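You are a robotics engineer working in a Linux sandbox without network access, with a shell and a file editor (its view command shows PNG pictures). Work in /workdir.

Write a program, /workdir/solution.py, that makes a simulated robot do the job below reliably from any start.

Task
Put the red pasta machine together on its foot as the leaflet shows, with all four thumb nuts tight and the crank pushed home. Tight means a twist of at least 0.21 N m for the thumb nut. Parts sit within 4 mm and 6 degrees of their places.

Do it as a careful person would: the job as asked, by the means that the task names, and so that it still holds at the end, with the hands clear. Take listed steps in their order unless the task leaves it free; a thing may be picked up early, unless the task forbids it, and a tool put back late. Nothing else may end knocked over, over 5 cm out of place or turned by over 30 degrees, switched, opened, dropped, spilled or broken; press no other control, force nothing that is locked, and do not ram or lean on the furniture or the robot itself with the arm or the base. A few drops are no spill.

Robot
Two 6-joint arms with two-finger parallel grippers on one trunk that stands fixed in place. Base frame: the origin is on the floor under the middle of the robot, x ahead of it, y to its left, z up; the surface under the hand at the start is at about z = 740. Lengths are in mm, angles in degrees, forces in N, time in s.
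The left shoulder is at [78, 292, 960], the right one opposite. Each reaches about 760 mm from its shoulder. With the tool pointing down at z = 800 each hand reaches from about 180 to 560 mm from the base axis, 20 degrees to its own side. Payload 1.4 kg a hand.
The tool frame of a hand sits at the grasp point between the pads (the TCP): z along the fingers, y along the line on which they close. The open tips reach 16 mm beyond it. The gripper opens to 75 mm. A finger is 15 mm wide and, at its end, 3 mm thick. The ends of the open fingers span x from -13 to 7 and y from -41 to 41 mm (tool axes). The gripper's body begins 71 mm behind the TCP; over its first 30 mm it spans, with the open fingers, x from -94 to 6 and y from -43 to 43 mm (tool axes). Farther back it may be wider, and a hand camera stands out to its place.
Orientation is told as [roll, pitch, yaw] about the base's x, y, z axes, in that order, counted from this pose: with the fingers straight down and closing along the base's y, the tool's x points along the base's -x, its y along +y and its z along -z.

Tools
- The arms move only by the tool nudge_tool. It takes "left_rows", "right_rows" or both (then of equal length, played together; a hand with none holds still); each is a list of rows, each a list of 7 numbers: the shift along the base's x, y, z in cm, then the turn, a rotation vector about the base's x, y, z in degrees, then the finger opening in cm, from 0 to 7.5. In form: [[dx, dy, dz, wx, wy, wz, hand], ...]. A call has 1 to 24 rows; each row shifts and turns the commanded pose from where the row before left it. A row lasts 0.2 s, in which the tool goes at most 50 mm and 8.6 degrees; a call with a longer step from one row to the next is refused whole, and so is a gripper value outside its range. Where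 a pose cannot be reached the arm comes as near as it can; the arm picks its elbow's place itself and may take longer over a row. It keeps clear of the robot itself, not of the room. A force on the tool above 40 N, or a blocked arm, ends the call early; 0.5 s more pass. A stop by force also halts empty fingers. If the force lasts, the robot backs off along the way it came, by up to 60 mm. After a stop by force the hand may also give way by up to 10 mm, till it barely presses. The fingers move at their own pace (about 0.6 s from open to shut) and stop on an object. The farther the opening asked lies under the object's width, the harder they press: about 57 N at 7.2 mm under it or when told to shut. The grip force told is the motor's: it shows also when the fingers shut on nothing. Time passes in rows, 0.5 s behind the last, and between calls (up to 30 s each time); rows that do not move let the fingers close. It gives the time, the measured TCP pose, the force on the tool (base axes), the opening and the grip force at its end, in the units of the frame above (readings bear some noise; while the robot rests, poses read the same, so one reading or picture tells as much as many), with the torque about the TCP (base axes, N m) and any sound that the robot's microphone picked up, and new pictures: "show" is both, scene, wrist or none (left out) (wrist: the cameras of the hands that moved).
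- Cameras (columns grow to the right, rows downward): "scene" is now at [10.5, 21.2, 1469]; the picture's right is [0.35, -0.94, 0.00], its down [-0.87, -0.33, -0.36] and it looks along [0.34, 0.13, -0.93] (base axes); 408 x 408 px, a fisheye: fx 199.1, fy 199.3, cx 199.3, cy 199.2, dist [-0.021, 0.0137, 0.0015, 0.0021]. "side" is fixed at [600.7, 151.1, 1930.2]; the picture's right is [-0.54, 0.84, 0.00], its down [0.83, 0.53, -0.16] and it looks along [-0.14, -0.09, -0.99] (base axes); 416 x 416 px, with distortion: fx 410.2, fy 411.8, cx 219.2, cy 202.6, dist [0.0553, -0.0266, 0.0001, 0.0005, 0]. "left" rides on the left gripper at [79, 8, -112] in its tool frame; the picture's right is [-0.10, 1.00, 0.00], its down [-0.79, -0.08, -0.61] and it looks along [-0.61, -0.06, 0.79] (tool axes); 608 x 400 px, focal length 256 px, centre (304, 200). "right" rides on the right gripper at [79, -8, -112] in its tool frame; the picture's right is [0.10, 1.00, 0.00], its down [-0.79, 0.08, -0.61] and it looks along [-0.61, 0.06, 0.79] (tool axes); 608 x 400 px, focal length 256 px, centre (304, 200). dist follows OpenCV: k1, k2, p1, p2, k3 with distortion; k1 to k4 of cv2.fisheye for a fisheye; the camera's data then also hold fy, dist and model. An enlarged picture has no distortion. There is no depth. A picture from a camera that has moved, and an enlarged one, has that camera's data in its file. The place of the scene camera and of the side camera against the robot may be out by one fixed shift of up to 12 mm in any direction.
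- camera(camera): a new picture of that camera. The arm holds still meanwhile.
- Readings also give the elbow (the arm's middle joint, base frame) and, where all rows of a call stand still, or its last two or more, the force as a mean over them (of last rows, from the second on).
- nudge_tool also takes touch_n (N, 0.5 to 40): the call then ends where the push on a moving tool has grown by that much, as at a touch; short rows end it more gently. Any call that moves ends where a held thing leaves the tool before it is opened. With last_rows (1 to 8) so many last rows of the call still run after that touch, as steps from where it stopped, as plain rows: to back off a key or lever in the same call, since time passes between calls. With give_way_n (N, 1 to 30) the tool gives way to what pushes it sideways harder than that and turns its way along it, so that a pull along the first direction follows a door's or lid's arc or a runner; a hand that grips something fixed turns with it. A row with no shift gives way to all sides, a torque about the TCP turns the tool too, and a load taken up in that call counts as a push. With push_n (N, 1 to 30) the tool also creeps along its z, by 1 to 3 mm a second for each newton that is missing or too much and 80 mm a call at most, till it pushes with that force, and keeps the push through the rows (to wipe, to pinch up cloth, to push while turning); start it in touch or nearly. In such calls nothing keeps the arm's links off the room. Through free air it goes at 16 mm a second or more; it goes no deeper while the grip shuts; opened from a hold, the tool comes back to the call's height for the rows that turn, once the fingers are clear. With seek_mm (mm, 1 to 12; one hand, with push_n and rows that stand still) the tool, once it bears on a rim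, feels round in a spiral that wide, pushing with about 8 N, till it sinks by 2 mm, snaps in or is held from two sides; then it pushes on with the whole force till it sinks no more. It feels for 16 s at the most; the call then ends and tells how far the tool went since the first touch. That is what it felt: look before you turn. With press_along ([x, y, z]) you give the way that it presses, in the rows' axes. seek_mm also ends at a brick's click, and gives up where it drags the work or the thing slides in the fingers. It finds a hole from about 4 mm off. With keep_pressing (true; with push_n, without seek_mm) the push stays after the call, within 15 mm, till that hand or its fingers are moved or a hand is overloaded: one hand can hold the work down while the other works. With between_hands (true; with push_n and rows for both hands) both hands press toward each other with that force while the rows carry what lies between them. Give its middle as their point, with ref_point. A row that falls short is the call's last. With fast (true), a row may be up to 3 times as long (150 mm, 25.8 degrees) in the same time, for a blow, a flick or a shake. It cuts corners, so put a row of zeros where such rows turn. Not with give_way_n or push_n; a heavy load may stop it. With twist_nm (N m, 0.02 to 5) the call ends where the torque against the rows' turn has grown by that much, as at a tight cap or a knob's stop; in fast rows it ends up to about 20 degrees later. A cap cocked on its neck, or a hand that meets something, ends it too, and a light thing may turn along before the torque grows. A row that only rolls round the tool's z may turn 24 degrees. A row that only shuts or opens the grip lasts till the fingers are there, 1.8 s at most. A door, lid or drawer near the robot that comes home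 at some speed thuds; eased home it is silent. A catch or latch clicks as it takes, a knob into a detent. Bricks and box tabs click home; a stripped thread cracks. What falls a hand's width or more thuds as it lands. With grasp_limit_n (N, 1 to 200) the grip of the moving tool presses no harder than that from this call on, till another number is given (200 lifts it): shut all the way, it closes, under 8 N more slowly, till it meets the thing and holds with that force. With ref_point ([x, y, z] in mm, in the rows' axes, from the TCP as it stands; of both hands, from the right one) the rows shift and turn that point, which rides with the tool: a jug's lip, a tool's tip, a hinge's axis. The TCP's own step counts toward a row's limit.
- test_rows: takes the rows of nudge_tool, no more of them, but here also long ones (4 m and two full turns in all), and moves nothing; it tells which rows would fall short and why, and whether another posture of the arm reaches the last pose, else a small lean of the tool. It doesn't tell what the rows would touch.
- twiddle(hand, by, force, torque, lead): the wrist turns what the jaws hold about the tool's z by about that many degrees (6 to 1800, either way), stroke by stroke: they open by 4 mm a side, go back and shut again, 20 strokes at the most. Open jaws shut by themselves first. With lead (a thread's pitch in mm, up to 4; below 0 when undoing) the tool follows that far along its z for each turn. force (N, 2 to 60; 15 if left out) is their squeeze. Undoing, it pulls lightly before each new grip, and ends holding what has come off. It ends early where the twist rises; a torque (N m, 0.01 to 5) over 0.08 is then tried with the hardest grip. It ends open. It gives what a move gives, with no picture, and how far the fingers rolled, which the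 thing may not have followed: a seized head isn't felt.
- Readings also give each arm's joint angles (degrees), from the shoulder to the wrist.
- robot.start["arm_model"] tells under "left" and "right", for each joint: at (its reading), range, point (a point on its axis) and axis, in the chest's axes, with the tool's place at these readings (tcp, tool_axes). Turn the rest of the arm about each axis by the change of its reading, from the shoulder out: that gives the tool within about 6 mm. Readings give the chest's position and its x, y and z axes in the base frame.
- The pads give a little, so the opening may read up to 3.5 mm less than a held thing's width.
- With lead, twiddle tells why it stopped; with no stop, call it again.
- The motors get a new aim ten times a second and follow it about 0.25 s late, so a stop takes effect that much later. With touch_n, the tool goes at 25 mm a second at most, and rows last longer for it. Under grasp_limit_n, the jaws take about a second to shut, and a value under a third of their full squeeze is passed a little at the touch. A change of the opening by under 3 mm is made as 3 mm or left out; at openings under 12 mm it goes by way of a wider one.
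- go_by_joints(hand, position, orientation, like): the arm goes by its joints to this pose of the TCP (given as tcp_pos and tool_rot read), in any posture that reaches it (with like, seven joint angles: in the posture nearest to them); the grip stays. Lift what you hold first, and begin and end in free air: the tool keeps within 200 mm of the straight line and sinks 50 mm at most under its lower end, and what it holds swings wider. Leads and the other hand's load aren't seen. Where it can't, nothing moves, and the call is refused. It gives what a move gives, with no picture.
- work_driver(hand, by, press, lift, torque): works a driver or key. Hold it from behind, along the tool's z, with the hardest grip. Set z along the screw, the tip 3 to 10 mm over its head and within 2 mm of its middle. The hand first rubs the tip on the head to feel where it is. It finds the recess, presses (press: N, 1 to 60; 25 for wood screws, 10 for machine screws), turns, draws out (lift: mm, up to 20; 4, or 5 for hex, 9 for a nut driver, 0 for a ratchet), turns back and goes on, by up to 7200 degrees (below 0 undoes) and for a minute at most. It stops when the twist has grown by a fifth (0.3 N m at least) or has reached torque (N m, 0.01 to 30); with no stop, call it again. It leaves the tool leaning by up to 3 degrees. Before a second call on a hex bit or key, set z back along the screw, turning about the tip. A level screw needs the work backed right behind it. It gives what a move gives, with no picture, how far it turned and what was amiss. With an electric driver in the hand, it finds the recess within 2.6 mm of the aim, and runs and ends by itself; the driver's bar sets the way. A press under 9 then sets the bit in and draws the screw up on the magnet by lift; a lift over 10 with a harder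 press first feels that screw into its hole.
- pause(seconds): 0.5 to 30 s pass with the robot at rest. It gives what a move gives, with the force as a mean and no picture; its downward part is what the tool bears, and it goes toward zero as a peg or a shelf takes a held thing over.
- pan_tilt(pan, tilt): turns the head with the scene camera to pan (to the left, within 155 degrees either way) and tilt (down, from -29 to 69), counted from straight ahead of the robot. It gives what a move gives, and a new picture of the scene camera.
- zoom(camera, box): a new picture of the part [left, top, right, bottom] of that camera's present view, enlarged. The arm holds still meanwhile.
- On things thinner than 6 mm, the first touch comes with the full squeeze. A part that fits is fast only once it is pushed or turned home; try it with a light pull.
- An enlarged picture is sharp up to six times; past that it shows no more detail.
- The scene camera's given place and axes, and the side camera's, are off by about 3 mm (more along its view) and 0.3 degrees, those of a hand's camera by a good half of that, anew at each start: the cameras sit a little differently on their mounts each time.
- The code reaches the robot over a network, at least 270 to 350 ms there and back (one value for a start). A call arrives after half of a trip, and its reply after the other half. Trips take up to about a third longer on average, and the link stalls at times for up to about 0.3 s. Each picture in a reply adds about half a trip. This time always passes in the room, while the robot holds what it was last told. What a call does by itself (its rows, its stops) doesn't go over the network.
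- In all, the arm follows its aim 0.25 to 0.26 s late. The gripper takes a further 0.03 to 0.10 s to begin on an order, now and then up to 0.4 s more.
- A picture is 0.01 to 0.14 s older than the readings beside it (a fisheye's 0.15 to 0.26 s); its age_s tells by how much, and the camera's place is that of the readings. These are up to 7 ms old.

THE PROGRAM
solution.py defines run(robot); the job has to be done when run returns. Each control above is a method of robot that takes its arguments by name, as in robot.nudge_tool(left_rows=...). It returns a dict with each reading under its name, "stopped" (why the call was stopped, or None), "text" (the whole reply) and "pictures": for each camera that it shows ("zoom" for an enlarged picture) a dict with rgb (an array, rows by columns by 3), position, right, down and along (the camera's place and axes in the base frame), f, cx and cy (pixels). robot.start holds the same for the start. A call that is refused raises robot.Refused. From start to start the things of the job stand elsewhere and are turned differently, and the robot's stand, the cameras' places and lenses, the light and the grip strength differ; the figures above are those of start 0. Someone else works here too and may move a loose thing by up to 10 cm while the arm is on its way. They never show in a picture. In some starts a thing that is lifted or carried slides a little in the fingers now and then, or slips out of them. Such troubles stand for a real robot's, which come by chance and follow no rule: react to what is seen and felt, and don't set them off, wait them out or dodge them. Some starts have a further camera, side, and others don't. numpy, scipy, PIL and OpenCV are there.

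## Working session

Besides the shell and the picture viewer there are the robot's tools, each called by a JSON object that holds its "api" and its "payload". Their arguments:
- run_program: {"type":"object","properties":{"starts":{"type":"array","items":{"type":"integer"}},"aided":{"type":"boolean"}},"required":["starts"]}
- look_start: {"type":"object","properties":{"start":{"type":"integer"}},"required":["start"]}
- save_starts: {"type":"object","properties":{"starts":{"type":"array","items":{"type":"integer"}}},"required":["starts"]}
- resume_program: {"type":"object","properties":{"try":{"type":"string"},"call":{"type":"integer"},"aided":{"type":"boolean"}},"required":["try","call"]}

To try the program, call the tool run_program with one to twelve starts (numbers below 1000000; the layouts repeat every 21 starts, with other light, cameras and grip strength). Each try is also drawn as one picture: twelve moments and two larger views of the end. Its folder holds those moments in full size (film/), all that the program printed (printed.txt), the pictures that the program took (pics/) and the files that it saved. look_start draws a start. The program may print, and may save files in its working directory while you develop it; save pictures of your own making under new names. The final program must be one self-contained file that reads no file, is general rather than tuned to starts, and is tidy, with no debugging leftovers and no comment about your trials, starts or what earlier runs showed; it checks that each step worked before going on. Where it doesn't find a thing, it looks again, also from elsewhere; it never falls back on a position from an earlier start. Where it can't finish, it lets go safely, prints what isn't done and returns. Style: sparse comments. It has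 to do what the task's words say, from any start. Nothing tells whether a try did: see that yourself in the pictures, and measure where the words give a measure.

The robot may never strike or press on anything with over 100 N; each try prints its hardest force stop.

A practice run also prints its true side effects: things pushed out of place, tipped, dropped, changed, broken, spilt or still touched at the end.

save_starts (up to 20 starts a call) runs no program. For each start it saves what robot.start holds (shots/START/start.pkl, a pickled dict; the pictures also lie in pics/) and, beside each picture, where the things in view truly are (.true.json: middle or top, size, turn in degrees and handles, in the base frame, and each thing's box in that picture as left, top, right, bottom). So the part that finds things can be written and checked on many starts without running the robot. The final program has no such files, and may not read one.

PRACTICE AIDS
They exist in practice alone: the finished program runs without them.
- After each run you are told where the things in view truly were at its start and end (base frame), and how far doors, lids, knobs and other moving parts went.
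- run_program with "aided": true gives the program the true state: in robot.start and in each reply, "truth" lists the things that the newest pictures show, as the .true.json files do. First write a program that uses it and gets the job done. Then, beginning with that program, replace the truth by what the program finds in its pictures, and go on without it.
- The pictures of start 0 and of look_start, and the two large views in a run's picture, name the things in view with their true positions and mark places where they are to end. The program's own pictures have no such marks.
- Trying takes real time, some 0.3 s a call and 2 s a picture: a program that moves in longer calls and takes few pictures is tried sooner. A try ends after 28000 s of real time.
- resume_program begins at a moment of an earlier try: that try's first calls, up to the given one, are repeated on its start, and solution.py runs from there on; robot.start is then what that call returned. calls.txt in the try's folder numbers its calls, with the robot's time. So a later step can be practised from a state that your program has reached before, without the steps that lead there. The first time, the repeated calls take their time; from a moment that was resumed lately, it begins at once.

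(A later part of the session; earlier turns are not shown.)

```bash
cd /workdir && cat src/d_arm.py; cat dev.py; cat x1.py; cat mk.sh lg.sh
```

```text
# ---------------------------------------------------------------- kinematics

SIDES = {'left': 1, 'right': -1}
DOWN = np.diag([-1.0, 1.0, -1.0])
TOOL = pose(DOWN, (-44, 0, -166.3))
JOINT_LOW = np.array([-148.0, -88, 22, -87, 3, -118])
JOINT_HIGH = np.array([173.0, 118, 174, 87, 177, 118])
STIFFNESS = np.radians([80.0, 80, 80, 10, 10, 10])
LINK_WEIGHTS = [(1, (0, 0, 132), 13.7), (2, (122, 0, 55), 9.8), (3, (0, 0, -40), 4.4), (4, (0, 0, 0), 3.9),
                (6, (-30, 0, -110), 6.9)]


def hinge(axis, degrees, at):
    a = np.radians(degrees)
    i, j = (axis + 1) % 3, (axis + 2) % 3
    m = np.tile(pose(EYE, at), np.shape(a) + (1, 1))
    m[..., i, i] = m[..., j, j] = np.cos(a)
    m[..., j, i], m[..., i, j] = np.sin(a), -np.sin(a)
    return m


def chain(side, q):
    """The frames of the six links and of the tool, for one posture or an array of them."""
    q = np.moveaxis(np.asarray(q, float), -1, 0)
    steps = [hinge(2, -side * q[0], (60, 300 * side, 960)), hinge(1, q[1], (20, 0, 0)), hinge(1, q[2] - 90, (0, 0, 264)),
             hinge(1, q[3] - 90, (245, 0, 60)), hinge(0, side * (q[4] - 90), (0, 0, -74)),
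             hinge(2, side * q[5], (0, 0, 0)), TOOL]
    return list(itertools.accumulate(steps, np.matmul))


def solve(side, tool):
    """Joint angles for one tool pose or an array of them; nan out of reach."""
    flange = tool @ inv(TOOL)
    x, y, z = np.moveaxis(flange[..., :3, 3] - (60, 300 * side, 960), -1, 0)
    heading = np.degrees(np.arctan2(y, x))
    m = hinge(2, -heading, (0, 0, 0)) @ flange
    pitch = np.arctan2(m[..., 0, 2], m[..., 2, 2])
    roll, yaw = np.arcsin(np.clip(-m[..., 1, 2], -1, 1)), np.arctan2(m[..., 1, 0], m[..., 1, 1])
    out, up = np.hypot(x, y) - 20 + 74 * np.sin(pitch), z + 74 * np.cos(pitch)
    upper, fore = 264, np.hypot(245, 60)
    with np.errstate(invalid='ignore'):
        bend = np.arccos((out ** 2 + up ** 2 - upper ** 2 - fore ** 2) / (2 * upper * fore))
    shoulder = np.arctan2(out, up) - np.arctan2(fore * np.sin(bend), upper + fore * np.cos(bend))
    elbow = bend + np.arctan2(60, 245)
    return np.stack([-side * heading, *np.degrees([shoulder, elbow, pitch + np.pi - shoulder - elbow]),
                     90 + side * np.degrees(roll), side * np.degrees(yaw)], -1)


def jacobian(side, q, point):
    """The twist of a point that rides with the tool, per degree of each joint."""
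    links = chain(side, q)
    axes = np.array([m[:3, k] * s for m, k, s in zip(links, (2, 1, 1, 1, 0, 2), (-side, 1, 1, 1, side, side))])
    return np.c_[np.radians(np.cross(axes, point - np.array([m[:3, 3] for m in links[:6]]))), axes].T


def torques(side, q, point, wrench):
    return np.degrees(jacobian(side, q, point)[:3].T @ wrench[:3]) / 1000 + jacobian(side, q, point)[3:].T @ wrench[3:]


def slack(q):
    """How many degrees the nearest joint has left; negative out of reach."""
    return np.nan_to_num(np.minimum(q - JOINT_LOW, JOINT_HIGH - q).min(-1), nan=-99)


def picture_place(picture):
    u, _, v = np.linalg.svd(np.array([picture['right'], picture['down'], picture['along']], float).T)
    return pose(u @ v, picture['position'])


# ---------------------------------------------------------------- an arm

class Trouble(Exception):
    """A step did not work out."""


class Slipped(Trouble):
    """A part has left the hand."""


class Arm:
    """Moves one arm against its friction and keeps track of how far its readings are from the truth."""

    # The error holds: joint offsets, shift of the base, twist of the camera, passing joint errors (play and flex).
    ERROR_SIGMAS = np.r_[1.5, 2.5, 2.5, 2.5, 1.5, 1.5, 8, 8, 5, 2, 2, 2, 0.25, 0.25, 0.25, [0.15] * 6]
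    LEAST_STEP = np.array([0.06, 0.15, 0.35, 0.1, 0.06, 0.08])
    STEP_NOISE = np.array([0.08, 0.2, 0.45, 0.14, 0.08, 0.1])

    def __init__(self, robot, name):
        self.robot, self.name, self.side = robot, name, SIDES[name]
        self.error, self.error_cov = np.zeros(21), np.diag(self.ERROR_SIGMAS ** 2)
        self.command = self.read_tool(robot.start)
        self.lens = View(robot.start['pictures'][name], picture_place(robot.start['pictures'][name]))
        self.mount = inv(self.command) @ self.lens.place
        self.q = solve(self.side, self.command)
        self.width = self.opening = min(75.0, robot.start[name + '_gripper_width'])
        self.bias, self.extra_band = np.array([0, -0.2, -0.15, -0.1, 0, 0]), np.zeros(6)
        self.pulse_leads = {way: np.zeros(6) for way in BOTH}
        self.held = self.in_hand = None
        self.weight, self.force, self.parked, self.heard = 0.0, np.zeros(3), False, ''

    def read_tool(self, reply):
        turn = Rotation.from_euler('xyz', reply[self.name + '_tool_rot'], degrees=True).as_matrix()
        return pose(turn @ DOWN, reply[self.name + '_tcp_pos'])

    def links(self, q=None, error=None):
        q, error = self.q if q is None else q, self.error if error is None else error
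        shift = pose(EYE, error[6:9])
        return [shift @ m for m in chain(self.side, q + error[:6] + error[15:])]

    def tool(self, q=None):
        return self.links(q)[6]

    def camera(self, q=None, error=None):
        error = self.error if error is None else error
        return self.links(q, error)[6] @ nudged(self.mount, error[9:15])

    def joints(self, tool):
        return solve(self.side, pose(EYE, -self.error[6:9]) @ tool) - self.error[:6] - self.error[15:]

    def jacobian(self, point, q=None):
        q = self.q if q is None else q
        return jacobian(self.side, q + self.error[:6], point - self.error[6:9])

    def note_joints(self, q):
        moved = np.abs(q - self.q)
        fade = np.r_[np.ones(15), np.exp(-moved.max() / 25) * np.ones(6)]
        noise = np.r_[np.zeros(15), 0.15 ** 2 * (1 - fade[15:] ** 2) + 0.1 ** 2 * np.minimum(moved / 0.5, 1) + 0.02 ** 2]
        self.error = self.error * fade
        self.error_cov = self.error_cov * np.outer(fade, fade) + np.diag(noise)
        self.q = q
        self.carry()

    def note_picture(self, picture):
        q = solve(self.side, picture_place(picture) @ inv(self.mount))
        if np.isfinite(q).all():
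            self.note_joints(q)

    def carry(self):
        if self.held:
            self.held.place = self.tool() @ self.in_hand

    def sensitivity(self, place_of, point):
        """How each part of the error moves a point that rides with place_of(error)."""
        now = place_of(self.error)
        return lever(point - now[:3, 3]) @ np.array([offset(place_of(self.error + 0.01 * e), now) / 0.01 for e in np.eye(21)]).T

    def doubt(self, point):
        """The covariance of the camera's place, told at a point."""
        slope = self.sensitivity(lambda error: self.camera(error=error), point)
        return slope @ self.error_cov @ slope.T

    def learn(self, place_of, seen, point, information, floor=(0.3, 0.1)):
        """Takes in that place_of(error) was measured as seen; information holds for a twist about point."""
        information = np.linalg.solve(np.eye(6) + information * np.repeat(floor, 3) ** 2, information)
        prior = self.error
        for _ in range(3):
            slope, motion = self.sensitivity(place_of, point), seen @ inv(place_of(self.error))
            gain = self.error_cov @ slope.T @ np.linalg.solve(information @ slope @ self.error_cov @ slope.T + np.eye(6), information)
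            self.error = prior + gain @ (twist_at(motion, point) + slope @ (self.error - prior))
        self.error_cov = self.error_cov - gain @ slope @ self.error_cov
        self.error_cov = (self.error_cov + self.error_cov.T) / 2
        self.carry()

    def band(self, q):
        """How far a joint's aim has to lead before it moves."""
        links = chain(self.side, q)
        load = sum(w * norm((apply(links[k], at) - links[1][:3, 3])[:2]) for k, at, w in LINK_WEIGHTS) / 1000
        return np.array([0.45, 0.17 * (load + 0.3 * self.weight), 1.0, 1.3, 1.02, 0.97]) + self.extra_band

    def rest_aim(self, q, wrench=None, point=(0, 0, 0)):
        """The aim that holds the arm and its load at q, exerting a wrench (N, N m) at a point of the tool."""
        tool = chain(self.side, q)[6]
        lead = 0 if wrench is None else torques(self.side, q, apply(tool, point), wrench)
        if self.held:
            middle = apply(tool @ self.in_hand, self.held.shape.middle)
            lead = lead + torques(self.side, q, middle, np.r_[self.weight * UP, 0, 0, 0])
        return q + self.bias + lead / STIFFNESS

    def send(self, aims, openings=None, **options):
        """Plays joint aims, one a row, cut into rows that the robot takes."""
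        rows, ends, last, pace = [], [], self.command, 3 if options.get('fast') else 1
        for i, aim in enumerate(aims):
            self.opening = float(np.clip(self.opening if openings is None else openings[i], 0, 75))
            step = offset(chain(self.side, np.clip(aim, JOINT_LOW, JOINT_HIGH))[6], last)
            count = int(max(norm(step[:3]) / 49, norm(step[3:]) / 8.4) / pace) + 1
            for _ in range(count):
                last = nudged(last, step / count)
                rows.append([*map(float, step / count / (10, 10, 10, 1, 1, 1)), self.opening / 10])
                ends.append(last)
        self.parked, self.heard = False, ''
        for i in range(0, len(rows), 24):
            reply = self.robot.nudge_tool(**{self.name + '_rows': rows[i:i + 24]}, **options)
            self.take(reply, ends[i:i + 24][-1])
            self.heard += reply['text']
            if reply['stopped'] and 'twist_nm' in options:
                return True
            if reply['stopped']:
                raise (Slipped if 'left the tool' in reply['stopped'] else Trouble)(reply['stopped'])
            if 'out of reach' in reply['text']:
                self.reset_command()
                raise Trouble('out of reach')

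    def take(self, reply, command):
        tool = self.read_tool(reply)
        self.command = tool if reply['stopped'] else command
        self.width, self.force = reply[self.name + '_gripper_width'], np.array(reply[self.name + '_contact_force'])
        self.torque = np.array(reply[self.name + '_wrist_torque'])  # DEBUG
        q = solve(self.side, tool)
        self.note_joints(q if np.isfinite(q).all() else np.delete(reply[self.name + '_joint angles'], 2))

    def reset_command(self):
        """Rows are relative, so after one has fallen short the command is set anew by an absolute move."""
        q = np.clip(self.q, JOINT_LOW + 1, JOINT_HIGH - 1)
        self.command = chain(self.side, q)[6]
        angles = Rotation.from_matrix(self.command[:3, :3] @ DOWN).as_euler('xyz', degrees=True)
        try:
            self.take(self.robot.go_by_joints(hand=self.name, position=self.command[:3, 3].tolist(), orientation=angles.tolist(),
                                              like=np.insert(q, 2, 0).tolist()), self.command)
        except self.robot.Refused:
            pass

    def leads(self, path, least):
        """For each waypoint, the way that each joint is being driven: -1, 0 or 1."""
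        reached, way, ways = self.q.copy(), np.zeros(6), []
        for i, q in enumerate(path):
            ahead = path[min(i + 2, len(path) - 1)] - reached
            turning = (np.abs(ahead) > least) & (np.sign(ahead) == np.sign(q - reached))
            way = np.where(turning, np.sign(ahead), way)
            reached = np.where((q - reached) * way > 0, q, reached)
            ways.append(way)
        return np.array(ways)

    def follow(self, path, opening=None, free=True):
        """Runs through joint waypoints, one a row. In free air it learns from where the joints come to rest."""
        start, ways = self.q, self.leads(path, self.LEAST_STEP)
        aims = [self.rest_aim(q) + way * self.band(q) for q, way in zip(path, ways)]
        aims += aims[-1:] * 2 + [self.rest_aim(path[-1])]
        self.send(aims, None if opening is None else [opening] * len(aims))
        if free:
            short = np.clip(path[-1] - self.q, -1.2, 1.2)
            driven = (ways[-1] != 0) & ((np.abs(self.q - start) > 0.25) | (short * ways[-1] > 0.3))
            self.bias = np.clip(self.bias + 0.25 * short * driven, -1.2, 1.2)
            self.extra_band = np.clip(self.extra_band + 0.1 * short * ways[-1] * driven, -0.5, 1.2)

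    def stride(self, path, opening, lead=0.0, **options):
        """Sets the fingers, then runs briskly through joint waypoints."""
        aims = [self.rest_aim(q) + way * self.band(q) for q, way in zip(path, self.leads(path, self.LEAST_STEP))]
        aims = [self.rest_aim(self.q)] * 2 + aims[:-1] + [aims[-1] + lead] * 2 + [self.rest_aim(path[-1])]
        self.send(aims, [opening] * len(aims), fast=True, **options)

    def pressing(self, path, wrenches, point):
        """The aims for joint waypoints in contact. Small moves are left to the shoulder and to the wrenches."""
        shoulder = np.arange(6) == 1
        ways = self.leads(path, np.where(shoulder, 0.15, 0.8))
        ways *= shoulder | (np.abs(np.diff([self.q, *path], axis=0)) > 0.03)
        return [self.rest_aim(q, w, point) + way * self.band(q) for q, w, way in zip(path, wrenches, ways)]

    def press(self, path, wrenches, point):
        aims = self.pressing(path, wrenches, point)
        self.send(aims + aims[-1:] + [self.rest_aim(path[-1])])

    def pulse(self, step, free=True):
        """Steps some joints a little, while their friction holds the others."""
        start, way = self.q, np.sign(step)
        rest = self.rest_aim(start + step)
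        self.send([rest + way * self.band(start) + sum((way == w) * self.pulse_leads[w] for w in BOTH)] * 3 + [rest])
        short = np.clip(start + step - self.q, -1, 1) + 0.15 * way * (np.abs(self.q - start) < 0.05)
        log('     pulse', step, 'got', self.q - start)  # DEBUG
        for w in BOTH if free else ():
            self.pulse_leads[w] = np.clip(self.pulse_leads[w] + 0.75 * short * (way == w), -1.5, 1.5)

    def correction(self, goal, point, weights, later=()):
        """The joint steps that best take the tool to a goal at a point, and the weighted miss without them.

        The joints named in later make their step afterwards, till the tool is there."""
        miss, slope = weights @ twist_at(goal @ inv(self.tool()), point), weights @ self.jacobian(point)
        noise, options = norm(slope, axis=0) * self.STEP_NOISE, []
        noise[list(later)] = 0
        for used in itertools.product(*[(True,) if j in later else (False, True) for j in range(6)]):
            used = np.array(used)
            part = slope * used
            step = np.linalg.solve(part.T @ part + np.diag(0.05 * noise ** 2 + 1e-6), part.T @ miss)
            options.append((np.hypot(norm(miss - part @ step), norm(noise[used] * np.hypot(1, step[used] / 2))), step * used))
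        return min(options, key=lambda o: o[0])[1], options[0][0]

    def trim(self, goal, point, weights, pulses=3):
        for _ in range(pulses):
            step, miss = self.correction(goal, point, weights)
            if miss < 1 or not step.any():
                break
            self.pulse(step)

    def sweep(self, a, b, stride=40.0):
        """Joint waypoints from a to b, at most a stride apart at the tool."""
        tools = chain(self.side, np.linspace(a, b, 9))[6]
        steps = np.array([offset(m, n) for m, n in zip(tools[1:], tools)])
        count = int(8 * max(norm(steps[:, :3], axis=1).max(), 5.5 * norm(steps[:, 3:], axis=1).max()) / stride) + 1
        return list(np.linspace(a, b, count + 1)[1:])

    def line(self, goal, stride=15.0):
        """Joint waypoints along the straight line to a tool pose."""
        start = self.tool()
        step = offset(goal, start)
        count = int(max(norm(step[:3]), 4 * norm(step[3:])) / stride) + 1
        path = self.joints(np.array([nudged(start, step * (i + 1) / count) for i in range(count)]))
        if slack(path[-1]) < -1:
            raise Trouble('out of reach')
        return list(path if np.isfinite(path).all() else np.linspace(self.q, path[-1], count + 1)[1:])

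    def grip(self, opening, force=200):
        self.send([self.rest_aim(self.q)] * 2, [opening] * 2, grasp_limit_n=force)

    def gripper(self, tool=None, width=None):
        tool, width = self.tool() if tool is None else tool, self.width if width is None else width
        return [(FINGERS[s], tool @ pose(EYE, (0, s * width / 2, 0))) for s in BOTH] + [(RAIL, tool)]


# ---- development harness (not part of the final program)
import os, pickle, time, traceback, json
np.set_printoptions(precision=2, suppress=True, linewidth=220)
LOG = open('log.txt', 'w')
CLOCK = {'t': 0.0, 'n': 0, 'pic': 0}
def log(*a): print('%4d %5.0f' % (CLOCK['n'], CLOCK['t']), *a, file=LOG, flush=True)
def lean(T): return round(angle(T[:3, 2], -UP))
class Done(Exception): pass
class Counted:
    def __init__(self, robot): self._r, self.start, self.Refused = robot, robot.start, robot.Refused
    def __getattr__(self, name):
        def call(**k):
            try: r = getattr(self._r, name)(**k)
            except self.Refused as e: log('REFUSED', name, e); raise
            if CLOCK['t'] - CLOCK.setdefault('t0', CLOCK['t']) > SETUP.get('secs', 1e9): raise Done()
            CLOCK['n'] += 1; CLOCK['t'] = r.get('time_s', CLOCK['t'])
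            odd = [l for l in r['text'].split('\n') if l.split(':')[0] not in KEYS and 'joints allow' not in l and 'mean force' not in l and 'truth' not in l] if name != 'zoom' else []
            if r.get('stopped') or (odd and name not in ('pan_tilt',)): log('  TEXT', r.get('stopped'), odd)
            if r.get('truth'):
                CLOCK['truth'] = r['truth']['things'] if isinstance(r['truth'], dict) else r['truth']
                with open('truth.pk', 'ab') as f: pickle.dump((CLOCK['n'], CLOCK['truth']), f)
            return r
        return call
KEYS = {h + '_' + k for h in SIDES for k in ('tcp_pos', 'tool_rot', 'contact_force', 'wrist_torque', 'gripper_width', 'grip_force', 'joint angles', 'elbow')} | {'time_s', 'chest position', 'chest axes', 'head pan, tilt', ''}
def overlay(view, tag, sets, screens):
    os.makedirs('n', exist_ok=True); im = view.rgb[:, :, ::-1].copy()
    for bodies, col in sets:
        for p in view.edges(bodies, screens)[1]: cv2.circle(im, tuple((p * 8).astype(int)), 6, col, -1, cv2.LINE_AA, 3)
    CLOCK['pic'] += 1; cv2.putText(im, '%d %s' % (CLOCK['n'], tag), (3, 14), 0, 0.5, (0, 255, 255), 1); cv2.imwrite('n/%04d_%s.jpg' % (CLOCK['n'], tag), im)
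def dump(view, tag, **k):
    os.makedirs('n', exist_ok=True)
    save('n/%04d_%s.pk' % (CLOCK['n'], tag), dict(jpg=cv2.imencode('.png', view.rgb)[1] if False else None, f=view.f, centre=view.centre, place=view.place, **k))
def note(self, view, tag, fit, bodies, screens):
    log('    ', tag, fit.twist, 'q %.2f n %d' % (fit.quality, fit.count))
    overlay(view, tag, [([(s, fit.motion @ p) for s, p in bodies], (255, 255, 0))], screens)
    dump(view, tag, bodies=bodies, screens=screens, motion=fit.motion)
def note_sighting(self, view, thing, seen, screens):
    log('     spot', [(offset(s.place, thing.place), 'agree %.2f q %.2f shown %.2f' % (s.agreement, s.quality, s.shown)) for s in seen[:1]])
    overlay(view, 'spot', [([(thing.shape, s.place)], (255, 255, 0)) for s in seen[:1]] or [([thing.body()], (0, 0, 255))], screens)
    dump(view, 'spot', bodies=[thing.body()], screens=screens, motion=seen[0].place @ inv(thing.place) if seen else np.eye(4))
Eyes.note, Eyes.note_sighting = note, note_sighting
_send = Arm.send
def send(self, aims, *a, **k):
    q0 = self.q
    try: return _send(self, aims, *a, **k)
    finally:
        import inspect; fr = inspect.currentframe().f_back
        with open('moves.pk', 'ab') as f: pickle.dump(dict(n=CLOCK['n'], side=self.side, q0=q0, aims=np.array(aims), q=self.q, by=fr.f_code.co_name, free=fr.f_locals.get('free'), held=self.held.kind if self.held else None, in_hand=self.in_hand, force=self.force, error=self.error, torque=getattr(self, 'torque', None)), f)
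Arm.send = send
def named():
    d = {('shape', k): v for k, v in SHAPES.items()}; d.update({('finger', k): v for k, v in FINGERS.items()}); d['rail', 0] = RAIL
    d.update({('class', k): v for k, v in globals().items() if isinstance(v, type) and v.__module__ == Job.__module__}); return d
def save(path, what):
    ids = {id(v): k for k, v in named().items()}
    class P(pickle.Pickler):
        def persistent_id(s, o): return ('robot', 0) if isinstance(o, Counted) else ('none', 0) if isinstance(o, Sighting) else ('dict', 0) if isinstance(o, dict) and any(isinstance(v, Grasps) for v in o.values()) else ids.get(id(o))
    with open(path, 'wb') as f: P(f).dump(what)
def restore(path, robot=None):
    d = named(); d['robot', 0] = robot; d['none', 0] = None; d['dict', 0] = {}
    class U(pickle.Unpickler):
        def persistent_load(s, k): return d[k]
    return U(open(path, 'rb')).load()
def checkpoint(self):
    save('ck_%04d.pk' % CLOCK['n'], self); log('CHECKPOINT', len(self.to_do)); print(CLOCK['n'], CLOCK['t'], file=open('cks.txt', 'a'))
    if len(self.to_do) <= SETUP.get('until', -1): raise Done()
Job.checkpoint = checkpoint
START = int(os.getcwd().split('start')[-1].split('_')[0])
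def slots(*kinds): return [s for step in STEPS for s in step if s[0] in kinds]
SETUP = json.load(open('/workdir/setup.json')) if os.path.exists('/workdir/setup.json') else {}
def run(robot):
    robot = Counted(robot); t0 = time.time()
    try:
        if robot.start['time_s'] > 0:
            import glob
            found = [l.split() + [f] for f in sorted(glob.glob('/workdir/runs/*_start%d/cks.txt' % START)) for l in open(f)]
            n, t, f = min(found[::-1], key=lambda c: abs(float(c[1]) - robot.start['time_s']))
            CLOCK['n'] = int(n); CLOCK['t'] = robot.start['time_s']; log('from', f, n, t)
            job = restore(f.replace('cks.txt', 'ck_%04d.pk' % int(n)), robot); job.__dict__.setdefault('placed', None); job.troubles = 0
            job.eyes.arms = job.arms
            if not hasattr(job.eyes, 'whole'): job.eyes.whole = robot.pan_tilt(pan=0, tilt=55)['pictures']['scene']
            for t in job.bench.things: t.__dict__.setdefault('upset', False); t.__dict__.setdefault('evidence', np.zeros((2, 2)))
            for a in job.arms: log('resumed', a.name, solve(a.side, a.read_tool(robot.start)) - a.q)
        else:
            job = Job(robot); job.begin()
        (globals()[SETUP['call_fn']] if SETUP.get('call_fn') else Job.work)(job)
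    except Done: log('DONE')
    except Exception: log(traceback.format_exc()); print(traceback.format_exc().split('\n')[-2][:100])
    try: job.checkpoint()
    except Exception: pass
    print('left', len(job.to_do), 'calls', CLOCK['n'], 'sim', round(CLOCK['t']), 'real', round(time.time() - t0))
def true_of(name, near):
    ts = [t for t in CLOCK.get('truth') or [] if name in t['name']] if isinstance(CLOCK.get('truth'), list) else []
    t = min(ts, key=lambda t: norm(np.array(t['centre']) - near), default=None)
    return t and {k: t[k] for k in ('centre', 'yaw', 'tilt') if k in t}
def nut_tests(self, arm, nut, seat):
    if START % 21 not in (4, 20) or CLOCK.get('nut_tested'): return
    CLOCK['nut_tested'] = 1; q0 = arm.tool()
    for over in (0, 1.5, 3, 4.5):
        goal = arm.joints(nudged(q0, np.r_[0, 0, 0, -over * UP], seat[:3, 3]))
        arm.send([arm.rest_aim(goal)] * 5); log('   over', over, 'moved', offset(arm.tool(), q0), arm.torque, arm.force)
    arm.send([arm.rest_aim(arm.q)] * 2)
def crank_tests(self, arm, crank, seat):
    self.eyes.gauge_crank(arm, crank, seat); t0 = arm.tool(); q = arm.q
    arm.send([arm.rest_aim(q, np.r_[-3 * seat[:3, 1], 0, 0, 0], PINCH)] * 6); log('   pull', offset(arm.tool(), t0), arm.force)
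    self.eyes.gauge_crank(arm, crank, seat)
    arm.send([arm.rest_aim(q, np.r_[4 * seat[:3, 1], 0, 0, 0], PINCH)] * 6 + [arm.rest_aim(q)] * 2)
Hands.nut_tests, Hands.crank_tests = nut_tests, crank_tests
def fetch_test(job):
    trouble = None
    for it in range(9):
        try:
            if trouble: job.recover(trouble)
            trouble = None; job.checkpoint()
            if job.bench.missing(): job.search()
            if job.clear_back(): continue
            hard = [t for t in job.bench.things if job.planner.hardship(t, t.place) > 16 and t.moves < 3]
            log('hard', [(t.kind, t.middle()) for t in hard])
            if not hard or not job.fetch(hard[:1]): break
        except Trouble as e: trouble = e; log('TROUBLE', e)
#!/bin/bash
# usage: mk.sh '{"until":10}' [extra.py]
cd /workdir; echo "${1:-{\}}" > setup.json; cat src/*.py dev.py $2 > solution.py; python -c "import ast;ast.parse(open('solution.py').read())"; python -m pyflakes solution.py 2>/dev/null | grep -v 'redefinition\|imported but' | head
#!/bin/bash
# lg.sh run from to [pattern]
awk -v a=$2 -v b=$3 '$1 ~ /^[0-9]+$/ && $1>=a && $1<=b' /workdir/runs/$1/log.txt | grep -E "${4:-.}" | sed -E 's/array//g; s/ +/ /g; s/\[ /[/g; s/ \]/]/g' | cut -c1-170
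```

```bash
cd /workdir && cat src/f_bench.py; cat t_back.py t_map.py t_fetch.py; cat lib.py
```

```text
# ---------------------------------------------------------------- what stands on the table

FRAMES = ('dial frame', 'crank frame')
PARTS = {'dial frame': 1, 'crank frame': 1, 'chute': 1, 'scraper': 2, 'bearing': 4, 'roller': 2, 'yoke': 2, 'nut': 4,
         'hopper': 1, 'crank': 1}
MAIN_MATERIAL = {'dial frame': RED, 'crank frame': RED, 'yoke': RED, 'bearing': BRASS, 'scraper': BLUE, 'crank': WOOD,
                 'chute': PALE, 'hopper': PALE, 'roller': PALE, 'nut': BLACK}
# After how many degrees about the upright a part looks the same again.
PERIOD = {'scraper': 180, 'bearing': 180, 'roller': 180, 'yoke': 180, 'hopper': 180, 'nut': 30}
# The ways a part can lie, the usual one first.
FRAME_RESTS = [EYE, rx(90), rx(-70), rx(180), ry(90)]
RESTS = {'dial frame': FRAME_RESTS, 'crank frame': FRAME_RESTS, 'chute': [EYE, ry(90), ry(206)],
         'scraper': [EYE, ry(90), ry(180)], 'bearing': [EYE, rx(90), ry(90), rx(180)], 'roller': [EYE],
         'yoke': [EYE, rx(90), rx(168)], 'nut': [EYE, rx(180), rx(90)], 'hopper': [EYE, rx(180), ry(70)],
         'crank': [ry(-90), ry(90)]}


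def nearest_rest(thing):
    return max(RESTS[thing.kind], key=lambda rest: rest[2] @ thing.place[2, :3])


def levelled(thing):
    """The turn of a part that lies flat about as this one does."""
    rest = nearest_rest(thing)
    return rz(yaw_of(thing.place[:3, :3] @ rest.T)) @ rest


class Sighting:
    def __init__(self, view, kind, place, fit):
        area, agreement, self.shown, _ = view.match(SHAPES[kind], [place], 0)[0]
        self.kind, self.place, self.fit, self.quality, self.agreement = kind, place, fit, fit.quality, agreement
        self.score, self.outline = area * fit.quality, fit.count * (fit.quality - 0.55) / view.scale(fit.centre)
        self.good = agreement > 0.2 and fit.quality > 0.52 and agreement + fit.quality > 0.95 and self.shown > 0.12


class Bench:
    """The table, the walls beside it and the things on it."""

    def __init__(self):
        self.things, self.fixtures, self.walls, self.table = [], {}, [], None

    @property
    def foot(self):
        return self.fixtures['foot']

    def bodies(self, but=()):
        return [t.body() for t in [*self.fixtures.values(), *self.things] if t not in but]

    def missing(self):
        kinds = [t.kind for t in self.things]
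        short = [kind for kind, count in PARTS.items() if kinds.count(kind) < count]
        return list(dict.fromkeys([*FRAMES, *short])) if set(short) & set(FRAMES) else short

    def on_table(self, points, margin=0.0):
        place, half = self.table
        return (np.abs(apply(inv(place), points)[..., :2]) < half - margin).all(-1)

    def floor(self, points):
        """The height of what a thing would rest on, under each point."""
        if 'rack' not in self.fixtures:
            return np.full(points.shape[:-1], TABLE_Z)
        board = SHAPES['rack'].pieces[0].high
        return TABLE_Z + board[2] * (np.abs(apply(inv(self.fixtures['rack'].place), points)) < board)[..., :2].all(-1)

    def rested(self, shape, turn, at, rock=False):
        """The pose of a shape that rests with its middle above a point; with rock, it tips along its length."""
        places = []
        for tip in np.arange(-14, 15, 1.0) if rock else [0]:
            tipped = rot(unit(np.cross(UP, turn[:, 1])) * tip) @ turn
            place = pose(tipped, np.r_[at[:2], 0] - tipped @ shape.middle)
            points = apply(place, shape.at if rock else shape.corners)
            lift = np.max((self.floor(points) if rock else TABLE_Z) - points[:, 2])
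            places.append((lift, shifted(place, lift * UP)))
        return min(places, key=lambda p: p[0])[1]

    def near_rack(self, shape, place):
        return self.floor(apply(place, shape.at[::4])).max() > TABLE_Z

    def slid(self, view, shape, place, shift):
        """The place moved over the table so that it shifts by so many pixels."""
        middle = apply(place, shape.middle)
        return shifted(place, view.ground(view.pixels(middle) + shift, middle[2]) - middle)

    def sight(self, view, kind, place, screens, sway=0.0):
        """Settles a guess at a part on the picture's edges and rates it; sway is the camera's doubt in height."""
        shape = SHAPES[kind]
        middle = apply(place, shape.middle)
        raised = shifted(place, view.ground(view.pixels(middle), middle[2] + 8) - middle)
        loose = kind in ('scraper', 'roller') and self.near_rack(shape, raised)
        place = raised if loose else place
        first, tilt = int(np.clip(4 * view.scale(place[:3, 3]), 6, 14)), 0.3 + sway / 2
        for _ in range(1 + loose):
            if loose:
                level = rot(np.cross(UP, place[:3, 1]) * np.degrees(place[2, 1])) @ place[:3, :3]
                pixel = view.pixels(apply(place, shape.middle))
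                for _ in range(2):
                    place = self.rested(shape, level, view.ground(pixel, apply(place, shape.middle)[2]), True)
            doubt = spread(rz(yaw_of(place)), 6, 6, 0.3 + sway * (1 + loose), tilt + 3 * loose,
                           tilt + 10 * loose * (kind == 'scraper'), 8)
            fit = view.fit([(shape, place)], doubt, screens, reaches=(first, first * 2 // 3, 4))
            place = fit.motion @ place
        return Sighting(view, kind, place, fit)

    def settle(self, view, kind, place, screens, doubt):
        """The same for a part whose place is known within some mm."""
        first = int(np.clip(1.5 * doubt * view.scale(place[:3, 3]), 6, 16))
        tilt = 0.3 * doubt + 4 * (kind == 'scraper')
        covariance = spread(rz(yaw_of(place)), doubt, doubt, 0.5 * doubt, 0.3 * doubt, tilt, doubt)
        fit = view.fit([(SHAPES[kind], place)], covariance, screens, reaches=(first, first * 2 // 3, 5, 4))
        return Sighting(view, kind, fit.motion @ place, fit)

    def refind(self, view, thing, screens, doubt):
        """The best sighting of a part that lies within some mm of where it was, and at about the same height."""
        starts, height = [thing.place], thing.middle()[2]
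        for reach, step in ((4.5, 0), (2, 1), (1.5, 0.6), (1, 0.3))[:4 if doubt > 3 else 2]:
            middle = apply(starts[-1], thing.shape.middle)
            places = [nudged(starts[-1], np.r_[0, 0, 0, yaw * UP], middle) for yaw in np.unique(np.array([-1, 0, 1]) * step * doubt)]
            (*_, shift), best = max(zip(view.match(thing.shape, places, reach * doubt), places), key=lambda r: r[0][0] * (1 + r[0][1]))
            starts.append(self.slid(view, thing.shape, best, shift))
        middle = apply(starts[-1], thing.shape.middle)
        starts += [shifted(starts[-1], view.ground(view.pixels(middle), height + s * 0.8 * doubt) - middle) for s in BOTH]
        return max((self.settle(view, thing.kind, start, screens, doubt) for start in starts),
                   key=lambda s: s.score * (1 - 0.06 * ((apply(s.place, thing.shape.middle)[2] - height) / doubt) ** 2))

    def in_machine(self, thing):
        return thing.middle()[2] > TABLE_Z + 35 and (np.abs(apply(inv(self.foot.place), thing.middle())[:2]) < (88, 108)).all()

    def search(self, view, kind, turns, pixel, reach, screens, sway=0.0, tries=3):
        """The best sightings of a part in one of these turns, near a pixel."""
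        shape = SHAPES[kind]
        height = apply(self.rested(shape, turns[0], UP), shape.middle)[2]
        places = [self.rested(shape, turn, view.ground(pixel, height)) for turn in turns]
        ranked = sorted(zip(view.match(shape, places, reach), places), key=lambda r: -r[0][0])
        chosen = []
        for (area, agreement, _, shift), place in ranked:
            if len(chosen) < tries and area > 0.6 * ranked[0][0][0] and agreement > 0.15 and all(
                    norm(offset(place, other)[3:]) > 20 for other, _ in chosen):
                chosen.append((place, self.slid(view, shape, place, shift)))
        return [self.sight(view, kind, place, screens, sway) for _, place in chosen]

    def turns(self, kind, rest):
        step = min(30.0, 420 / SHAPES[kind].radius)
        period = PERIOD.get(kind, 360) if rest[2, 2] ** 2 > 0.99 else 360
        return [rz(yaw) @ rest for yaw in np.linspace(0, period, int(period / step), endpoint=False)]

    def prepare(self, view, screens):
        """Sets a picture up for finding parts: only the table counts, and not what is known on it."""
        view.classify()
        y, x = np.mgrid[:view.size[1]:4, :view.size[0]:4]
        within = self.on_table(view.ground(np.dstack([x, y]), TABLE_Z + 4), 2)
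        within = cv2.resize(np.uint8(within), tuple(view.size), interpolation=cv2.INTER_NEAREST)
        view.hidden |= (within == 0) & (view.like[RED] < 0) & (view.like[BLUE] < 0)
        view.hide([body for body in screens if body[0] is not SHAPES['rack']])
        if 'rack' in self.fixtures:
            board = np.zeros_like(view.hidden)
            view.paint(board, self.fixtures['rack'].body(), 1)
            view.like[WOOD][cv2.dilate(board, np.ones((5, 5), np.uint8)) > 0] = 0

    def discover(self, view, screens=(), sway=0.0, fallen=False):
        """Adds the missing parts that a picture shows; with fallen, also those that lie in another way."""
        screens = list(screens)
        self.prepare(view, self.bodies() + screens)
        found = []
        for material in dict.fromkeys(MAIN_MATERIAL.values()):
            spent = np.zeros_like(view.hidden)
            for _ in range(14):
                kinds = [k for k in self.missing() if MAIN_MATERIAL[k] == material]
                mask = np.uint8((view.like[material] > 0.2) & (view.hidden + spent == 0))
                count, labels, stats, centres = cv2.connectedComponentsWithStats(
                    cv2.morphologyEx(mask, cv2.MORPH_OPEN, np.ones((3, 3), np.uint8)))
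                if count < 2 or not kinds:
                    break
                blob = 1 + np.argmax(stats[1:, cv2.CC_STAT_AREA])
                if stats[blob, cv2.CC_STAT_AREA] < 40 * view.scale(view.ground(centres[blob])) ** 2:
                    break
                sightings = [s for kind in kinds for rest in RESTS[kind][:None if fallen else 1]
                             for s in self.search(view, kind, self.turns(kind, rest), centres[blob],
                                                  0.7 * SHAPES[kind].radius + 5, self.bodies() + screens, sway)]
                if globals().get('DEBUG'): print(material, view.ground(centres[blob]), stats[blob, 4], [(s.kind, round(s.agreement, 2), round(s.quality, 2), round(s.shown, 2), round(s.score)) for s in sightings])  # DEBUG
                sightings = [s for s in sightings if s.good and self.room_for(s)]
                if sightings:
                    best = max(sightings, key=lambda s: s.score)
                    found.append(Thing(best.kind, best.place))
                    found[-1].sighting = best
                    self.things.append(found[-1])
                    view.hide([found[-1].body()])
                    view.hidden |= cv2.dilate(view.hidden, np.ones((7, 7), np.uint8)) & (labels == blob)
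                else:
                    spent[labels == blob] = 1
        if any(t.kind in FRAMES for t in found):
            self.tell_frames_apart(view, [t for t in found if t.kind in FRAMES], screens)
        return found

    def room_for(self, sighting):
        points = apply(sighting.place, SHAPES[sighting.kind].at[::3])
        others = [body for body in self.bodies() if body[0] is not SHAPES['rack']]
        return self.on_table(points.mean(0)) and all(np.mean(s.distance(apply(inv(p), points)) < -2) < 0.2 for s, p in others)

    def find_fixture(self, view, kind, near, reach, yaws):
        shape = SHAPES[kind]
        for _ in range(2):
            places = [self.rested(shape, rz(yaw), near) for yaw in yaws]
            (_, agreement, _, shift), place = max(zip(view.match(shape, places, reach), places), key=lambda r: r[0][0])
            place, reach = self.slid(view, shape, place, shift), 30
            near = apply(place, shape.middle)
        free = 10 if kind == 'foot' else 0.5
        fit = view.fit([(shape, place)], spread(EYE, 10, 10, free, 0.3, 0.3, 4), self.bodies(), reaches=(14, 9, 6, 4, 4))
        if agreement > 0.2 and fit.quality > 0.35:
            self.fixtures[kind] = Thing(kind, fit.motion @ place)
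            self.fixtures[kind].sighting = (agreement, fit.quality)

    def find_table(self, view):
        green = cv2.morphologyEx(np.uint8(view.like[GREEN] > 0.6), cv2.MORPH_OPEN, np.ones((9, 9), np.uint8))
        _, labels, stats, _ = cv2.connectedComponentsWithStats(green)
        y, x = np.nonzero(labels == 1 + np.argmax(stats[1:, cv2.CC_STAT_AREA]))
        points = view.ground(np.c_[x, y][::7])
        centre, _, yaw = cv2.minAreaRect(np.float32(points[:, :2]))
        place = pose(rz((yaw + 45) % 90 - 45), (*centre, TABLE_Z))
        half = np.abs(apply(inv(place), points))[:, :2].max(0)
        self.table = place, half
        self.walls = [(place[:3, i], place[:3, i] @ place[:3, 3] + half[i]) for i in (0, 1)]

    def survey(self, view):
        """Reads the first picture of the whole table. The foot's known height sets the camera right."""
        self.find_table(view.classify())
        self.prepare(view, [])
        self.find_fixture(view, 'foot', self.table[0][:3, 3], 300, np.arange(-30, 31, 3))
        if 'foot' not in self.fixtures:
            raise Trouble('the foot is not in sight')
        level = pose(rz(yaw_of(self.foot.place)), (*self.foot.place[:2, 3], TABLE_Z + FOOT_HEIGHT))
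        view.place, self.foot.place = level @ inv(self.foot.place) @ view.place, level
        self.find_table(view)
        for kind, yaws in (('leaflet', np.arange(-20, 21, 2)), ('rack', np.arange(-45, 46, 3))):
            view.hide(self.bodies())
            self.find_fixture(view, kind, self.table[0][:3, 3] + (200 * (kind == 'leaflet'), 0, 0), 450, yaws)
        self.discover(view)

    def tell_frames_apart(self, view, frames, screens):
        """The side frames differ only in their boss, which may face away; evidence for kind and side adds up."""
        self.prepare(view, [*self.bodies(frames), *screens])
        for frame in frames:
            others = [*self.bodies([frame]), *screens]
            seen = [self.settle(view, kind, frame.place @ pose(rz(a)), others, 2) for kind in FRAMES for a in (0, 180)]
            log('     frames', [(round(s.score), round(s.outline), round(yaw_of(s.place))) for s in seen])  # DEBUG
            if any(s.good for s in seen):
                frame.evidence += np.reshape([s.score + 6 * s.outline for s in seen], (2, 2)) * view.scale(frame.middle())
        both = [t for t in self.things if t.kind in FRAMES]
        orders = [kinds for kinds in itertools.permutations((0, 1), len(both))
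                  if all(FRAMES[k] == t.kind for k, t in zip(kinds, both) if t.fitted)]
        for k, frame in zip(max(orders, key=lambda kinds: sum(t.evidence[k].max() for k, t in zip(kinds, both))), both):
            flip = not frame.fitted and frame.evidence[k, 1] > frame.evidence[k, 0]
            frame.become(FRAMES[k], frame.place @ pose(rz(180 * flip)))
            frame.evidence = np.roll(frame.evidence, int(flip), 1)
from lib import *
for s in map(int,sys.argv[1:]):
    b,P=world(s);job=Job.__new__(Job);job.bench,job.planner,job.arms=b,P,P.arms;job.to_do=[x for st in STEPS for x in st]
    class H:
        def drag(s,t,arm,tool,shift): t.place=shifted(t.place,shift);print('   lean',lean(tool))
    def carry(t,m,g): print('== carry',t.kind,t.middle(),m.cost,lean(t.place@m.tool),rotvec(inv(m.grip)@m.tool));t.place=m.target.place;t.moves+=1
    job.hands,job.carry=H(),carry;print('L',s);t0=time.time()
    while job.clear_back(): pass
    if s==10:
        c=[t for t in b.things if t.kind=='chute']
        for i in range(5):
            if P.hardship(c[0],c[0].place)<20: break
            job.fetch(c)
    print('  %.0fs'%(time.time()-t0))
from lib import *
for s in map(int,sys.argv[1:]):
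    b,P=world(s);f=b.foot.place;t=min((t for t in b.things if t.kind=='nut'),key=lambda t:norm(t.middle()-apply(f,(120,0,0))))
    b.things=[t];print('L',s,f[:2,3],apply(inv(f),t.middle()),'leaflet',apply(inv(f),apply(b.fixtures['leaflet'].place,[(0,-211,0)])));t0=time.time()
    ys=range(120,-201,-20);print('    ',' '.join('%5d'%y for y in ys))
    for x in (200,170,145,125,107):
        row=[]
        for y in ys:
            t.place=pose(EYE,apply(f,(x,y,-48)))
            c=[P.fingertip(a,t,t.place[:3,3]+17*UP,np.zeros(3))[0] for a in P.arms]
            h=min([v[1][0] for v in P.pickable(t,P.grasps('nut'),t.place).values()],default=np.inf)
            row.append('%2s%2s%s'%(*['%d'%min(v,99) if v<np.inf else '.' for v in c],'*' if h<np.inf else ' '))
        print('%4d'%x,' '.join(row))
    print(time.time()-t0)
from lib import *
def pc(P,t): return min([v[1][0] for v in P.pickable(t,P.grasps(t.kind),t.place).values()],default=np.inf)
for s in [int(a) for a in sys.argv[1:]] or range(21):
    b,P=world(s);out=[]
    for step in STEPS:
        for kind,at,yaw in step:
            goals=goals_for(kind,b.foot.place@pose(rz(yaw),at));t0=time.time()
            c,th=min(((pc(P,t),t) for t in b.things if t.kind==kind and not t.fitted),key=lambda r:r[0])
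            tag='%s(%d,%d) '%(kind,*th.middle()[:2])
            for it in range(4 if c>14 else 0):
                m=P.plan(th,goals)
                if not m:
                    cost,arm,tool,shift=P.drag(th)
                    if not arm: tag+='!!!';break
                    tag+='drag%s%d(lean %d j6 %d by %d,%d) '%(arm.name[0].upper(),cost,lean(tool),arm.joints(tool)[5],*shift[:2]);th.place=shifted(th.place,shift);continue
                sl=rotvec(inv(m.grip)@m.tool)
                tag+='%s%s%d(%d>%d%s) '%(m.arm.name[0].upper(),'' if m.target.final else '~',m.cost,lean(th.place@m.tool),lean(m.target.place@m.grip),' tilt %d spin %d span %d'%(sl[0],sl[2],m.span-m.width) if norm(sl)>1 else '');th.place=m.target.place;th.moves+=1
                if m.target.final:break
            if c>14: out.append(tag+'%.0fs'%(time.time()-t0))
            th.place=b.foot.place@pose(rz(yaw),at);th.fitted=True
    print(s,'\n   '.join(out),flush=True)
import glob,pickle,sys,time,os
exec(''.join(open(f).read() for f in sorted(glob.glob('/workdir/src/*.py'))))
np.set_printoptions(precision=2,suppress=True,linewidth=200)
from truth import truth
from mont import mont
def load(p):
    d=pickle.load(open(p+'.pkl','rb'));d['rgb']=cv2.imread(p+'.png')[:,:,::-1].copy();return d
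NAMES={'dial side frame':'dial frame','crank side frame':'crank frame','dough chute':'chute','steel roller':'roller','brass bearing':'bearing','thumb nut':'nut'}
def true_things(s):
    out=[]
    for t in truth(s):
        k=NAMES.get(t['name'],t['name']);R=rz(t['yaw']+(270 if k=='crank frame' else 90))
        if k=='crank':R=R@ry(-90)
        m=SHAPES[k].middle.copy()
        if 'frame' in k:m[1]=6
        th=Thing(k,pose(R,np.array(t['centre'])-R@m));th.tilt=t['tilt'];out.append(th)
    return out
def draw(v,bodies,screens=(),k=1,im=None,col=(255,255,0)):
    if im is None: im=cv2.resize(v.rgb[:,:,::-1],None,fx=k,fy=k,interpolation=cv2.INTER_CUBIC)
    for p in v.edges(bodies,screens)[1]: cv2.circle(im,tuple(((p+.5)*k*8-4).astype(int)),5,col,-1,cv2.LINE_AA,3)
    return im
class FakeRobot:
    def __init__(s,n): s.start=pickle.load(open(f'/workdir/shots/{n}/start.pkl','rb'))
KNOWN={}
def world(s):
    T,F,table,walls=pickle.load(open(f'/workdir/sv/{s}.world','rb'));b=Bench();b.things=[Thing(k,p) for k,p in T];b.fixtures={k:Thing(k,p) for k,p in F.items()};b.table,b.walls=table,walls
    r=FakeRobot(s);P=Planner(b,[Arm(r,h) for h in SIDES]);P.known=KNOWN;return b,P
def lean(T): return round(angle(T[:3,2],-UP))
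def named():
    d = {('shape', k): v for k, v in SHAPES.items()}; d.update({('finger', k): v for k, v in FINGERS.items()}); d['rail', 0] = RAIL
    d.update({('class', k): v for k, v in globals().items() if isinstance(v, type)}); return d
def restore(path, robot=None):
    d = named(); d['robot', 0] = robot; d['none', 0] = None; d['dict', 0] = {}
    class U(pickle.Unpickler):
        def persistent_load(s, k): return d[k]
    return U(open(path, 'rb')).load()
def zoomfile(run,n):
    calls=[l.split() for l in open(f'{run}/calls.txt')];zs=[int(c[0]) for c in calls if c[-1]=='zoom'];fs=sorted(glob.glob(f'{run}/pics/*_zoom.png'),key=lambda f:int(os.path.basename(f).split('_')[0]))
    return fs[zs.index(n)-(len(zs)-len(fs))]
def noted(path):
    d=restore(path);run=os.path.dirname(os.path.dirname(path));n=int(os.path.basename(path)[:4])
    d['view']=View(dict(rgb=cv2.imread(zoomfile(run,n))[:,:,::-1].copy(),f=d['f'],cx=d['centre'][0]+.5,cy=d['centre'][1]+.5),d['place']);return d
def log(*a): print(*a)
def topdown(b,k=0.55,marks=()):
    im=np.full((int(680*k),int(1300*k),3),40,np.uint8)
    px=lambda p: np.int32(np.c_[(650-p[:,1])*k,(880-p[:,0])*k])
    pl,h=b.table; cv2.fillConvexPoly(im,px(apply(pl,[(h[0],h[1],0),(h[0],-h[1],0),(-h[0],-h[1],0),(-h[0],h[1],0)])),(80,110,80))
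    col={RED:(40,40,200),BRASS:(30,190,230),BLUE:(255,90,30),BLACK:(0,0,0),WOOD:(90,140,190),PALE:(210,210,210),MIRROR:(210,210,210)}
    for sh,pl in b.bodies():
        for p in sorted(sh.pieces,key=lambda p:apply(pl,p.corners)[:,2].max()): cv2.fillConvexPoly(im,cv2.convexHull(px(apply(pl,p.corners))),col[p.material])
    for s in (1,-1): cv2.circle(im,tuple(px(np.array([[60,300*s]]))[0].tolist()),int(680*k),(150,150,0),1)
    for m in marks: cv2.circle(im,tuple(px(np.array([m]))[0].tolist()),14,(255,0,255),1)
    return im
```

```bash
cd /workdir && for r in 018_start20 018_start1 018_start4 018_start13; do echo $r; grep CHECKPOINT runs/$r/log.txt | tr '\n' ';'; echo; done; ./mk.sh '{"secs":1900,"troubles":5}' x1.py
```

```text
018_start20
  11    11 CHECKPOINT 19;  39    79 CHECKPOINT 18;  64   137 CHECKPOINT 18; 103   224 CHECKPOINT 17; 123   267 CHECKPOINT 16; 145   315 CHECKPOINT 15; 226   525 CHECKPOINT 15; 257   600 CHECKPOINT 14; 301   702 CHECKPOINT 13; 328   749 CHECKPOINT 12; 347   787 CHECKPOINT 11; 369   830 CHECKPOINT 10; 394   892 CHECKPOINT 10; 397   909 CHECKPOINT 10; 485  1097 CHECKPOINT 10; 534  1236 CHECKPOINT 10; 548  1261 CHECKPOINT 10;
018_start1
  11    10 CHECKPOINT 19;  34    70 CHECKPOINT 19;  57   123 CHECKPOINT 18;  82   178 CHECKPOINT 18; 105   232 CHECKPOINT 17; 124   277 CHECKPOINT 17; 160   352 CHECKPOINT 16; 182   405 CHECKPOINT 15; 214   465 CHECKPOINT 14; 235   508 CHECKPOINT 13; 252   542 CHECKPOINT 12; 273   585 CHECKPOINT 11; 284   608 CHECKPOINT 11; 297   626 CHECKPOINT 11; 309   642 CHECKPOINT 11; 321   659 CHECKPOINT 11; 333   675 CHECKPOINT 11; 345   691 CHECKPOINT 11; 357   707 CHECKPOINT 11;
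018_start4
  11    11 CHECKPOINT 19;  44    92 CHECKPOINT 18;  77   162 CHECKPOINT 17; 103   219 CHECKPOINT 17; 106   230 CHECKPOINT 17; 118   245 CHECKPOINT 17; 127   258 CHECKPOINT 17; 136   270 CHECKPOINT 17; 145   283 CHECKPOINT 17; 154   294 CHECKPOINT 17; 163   307 CHECKPOINT 17;
018_start13
  11    11 CHECKPOINT 19;  50   107 CHECKPOINT 18;  60   133 CHECKPOINT 18;  62   138 CHECKPOINT 18;  64   143 CHECKPOINT 18;  66   148 CHECKPOINT 18;  68   153 CHECKPOINT 18;  70   158 CHECKPOINT 18;  72   162 CHECKPOINT 18;  74   168 CHECKPOINT 18;
```

{"api": "resume_program", "payload": {"try": "018_start20", "call": 369, "aided": true}}

```text
start 20: the program ran to its end; ended at 2735 s after 846 calls; force stops 0; side effects: none; picture: runs/019_start20/film.png
truly, at the start (base frame, mm): dial side frame middle [562.0, 214.0, 771.0], turned -82.0 degrees; crank side frame middle [625.0, 14.0, 771.0], turned 7.0 degrees; dough chute middle [363.0, 23.0, 758.0], turned -101.0 degrees; scraper middle [435.0, -200.0, 755.0], turned -90.0 degrees; steel roller middle [335.0, -200.0, 760.0], turned -90.0 degrees; yoke middle [511.0, 520.0, 760.0], turned -19.0 degrees; scraper middle [645.0, -82.0, 747.0], turned -168.0 degrees; steel roller middle [388.0, -200.0, 760.0], turned -90.0 degrees; yoke middle [323.0, 241.0, 760.0], turned -171.0 degrees; brass bearing middle [476.0, 401.0, 755.0], turned -71.0 degrees; brass bearing middle [602.0, 370.0, 755.0], turned 43.0 degrees; brass bearing middle [585.0, 442.0, 755.0], turned 105.0 degrees; brass bearing middle [350.0, 371.0, 755.0], turned -89.0 degrees; hopper middle [520.0, 308.0, 758.0], turned -178.0 degrees; crank middle [440.0, -401.0, 750.0], turned -91.0 degrees; thumb nut middle [531.0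, -439.0, 748.0], turned -143.0 degrees
truly, at the end (base frame, mm): dial side frame middle [514.0, 143.0, 819.0], turned -89.0 degrees; crank side frame middle [514.0, -43.0, 819.0], turned -90.0 degrees; dough chute middle [513.0, 50.0, 808.0], turned -90.0 degrees; scraper middle [528.0, 50.0, 835.0], turned -90.0 degrees; steel roller middle [528.0, 49.0, 856.0], turned -90.0 degrees; yoke middle [514.0, -38.0, 870.0], turned -90.0 degrees; scraper middle [501.0, 50.0, 835.0], turned -90.0 degrees; steel roller middle [502.0, 49.0, 856.0], turned -90.0 degrees; yoke middle [515.0, 137.0, 870.0], turned -90.0 degrees; brass bearing middle [527.0, -37.0, 855.0], turned -90.0 degrees; brass bearing middle [501.0, 136.0, 855.0], turned 90.0 degrees; brass bearing middle [501.0, -37.0, 855.0], turned 90.0 degrees; brass bearing middle [528.0, 137.0, 855.0], turned -90.0 degrees; hopper middle [515.0, 49.0, 892.0], turned 90.0 degrees; crank middle [440.0, -401.0, 750.0], turned -91.0 degrees; thumb nut middle [472.0, -37.0, 890.0], turned -63.0 degrees
left 2 calls 1214 sim 2734 real 3862
```

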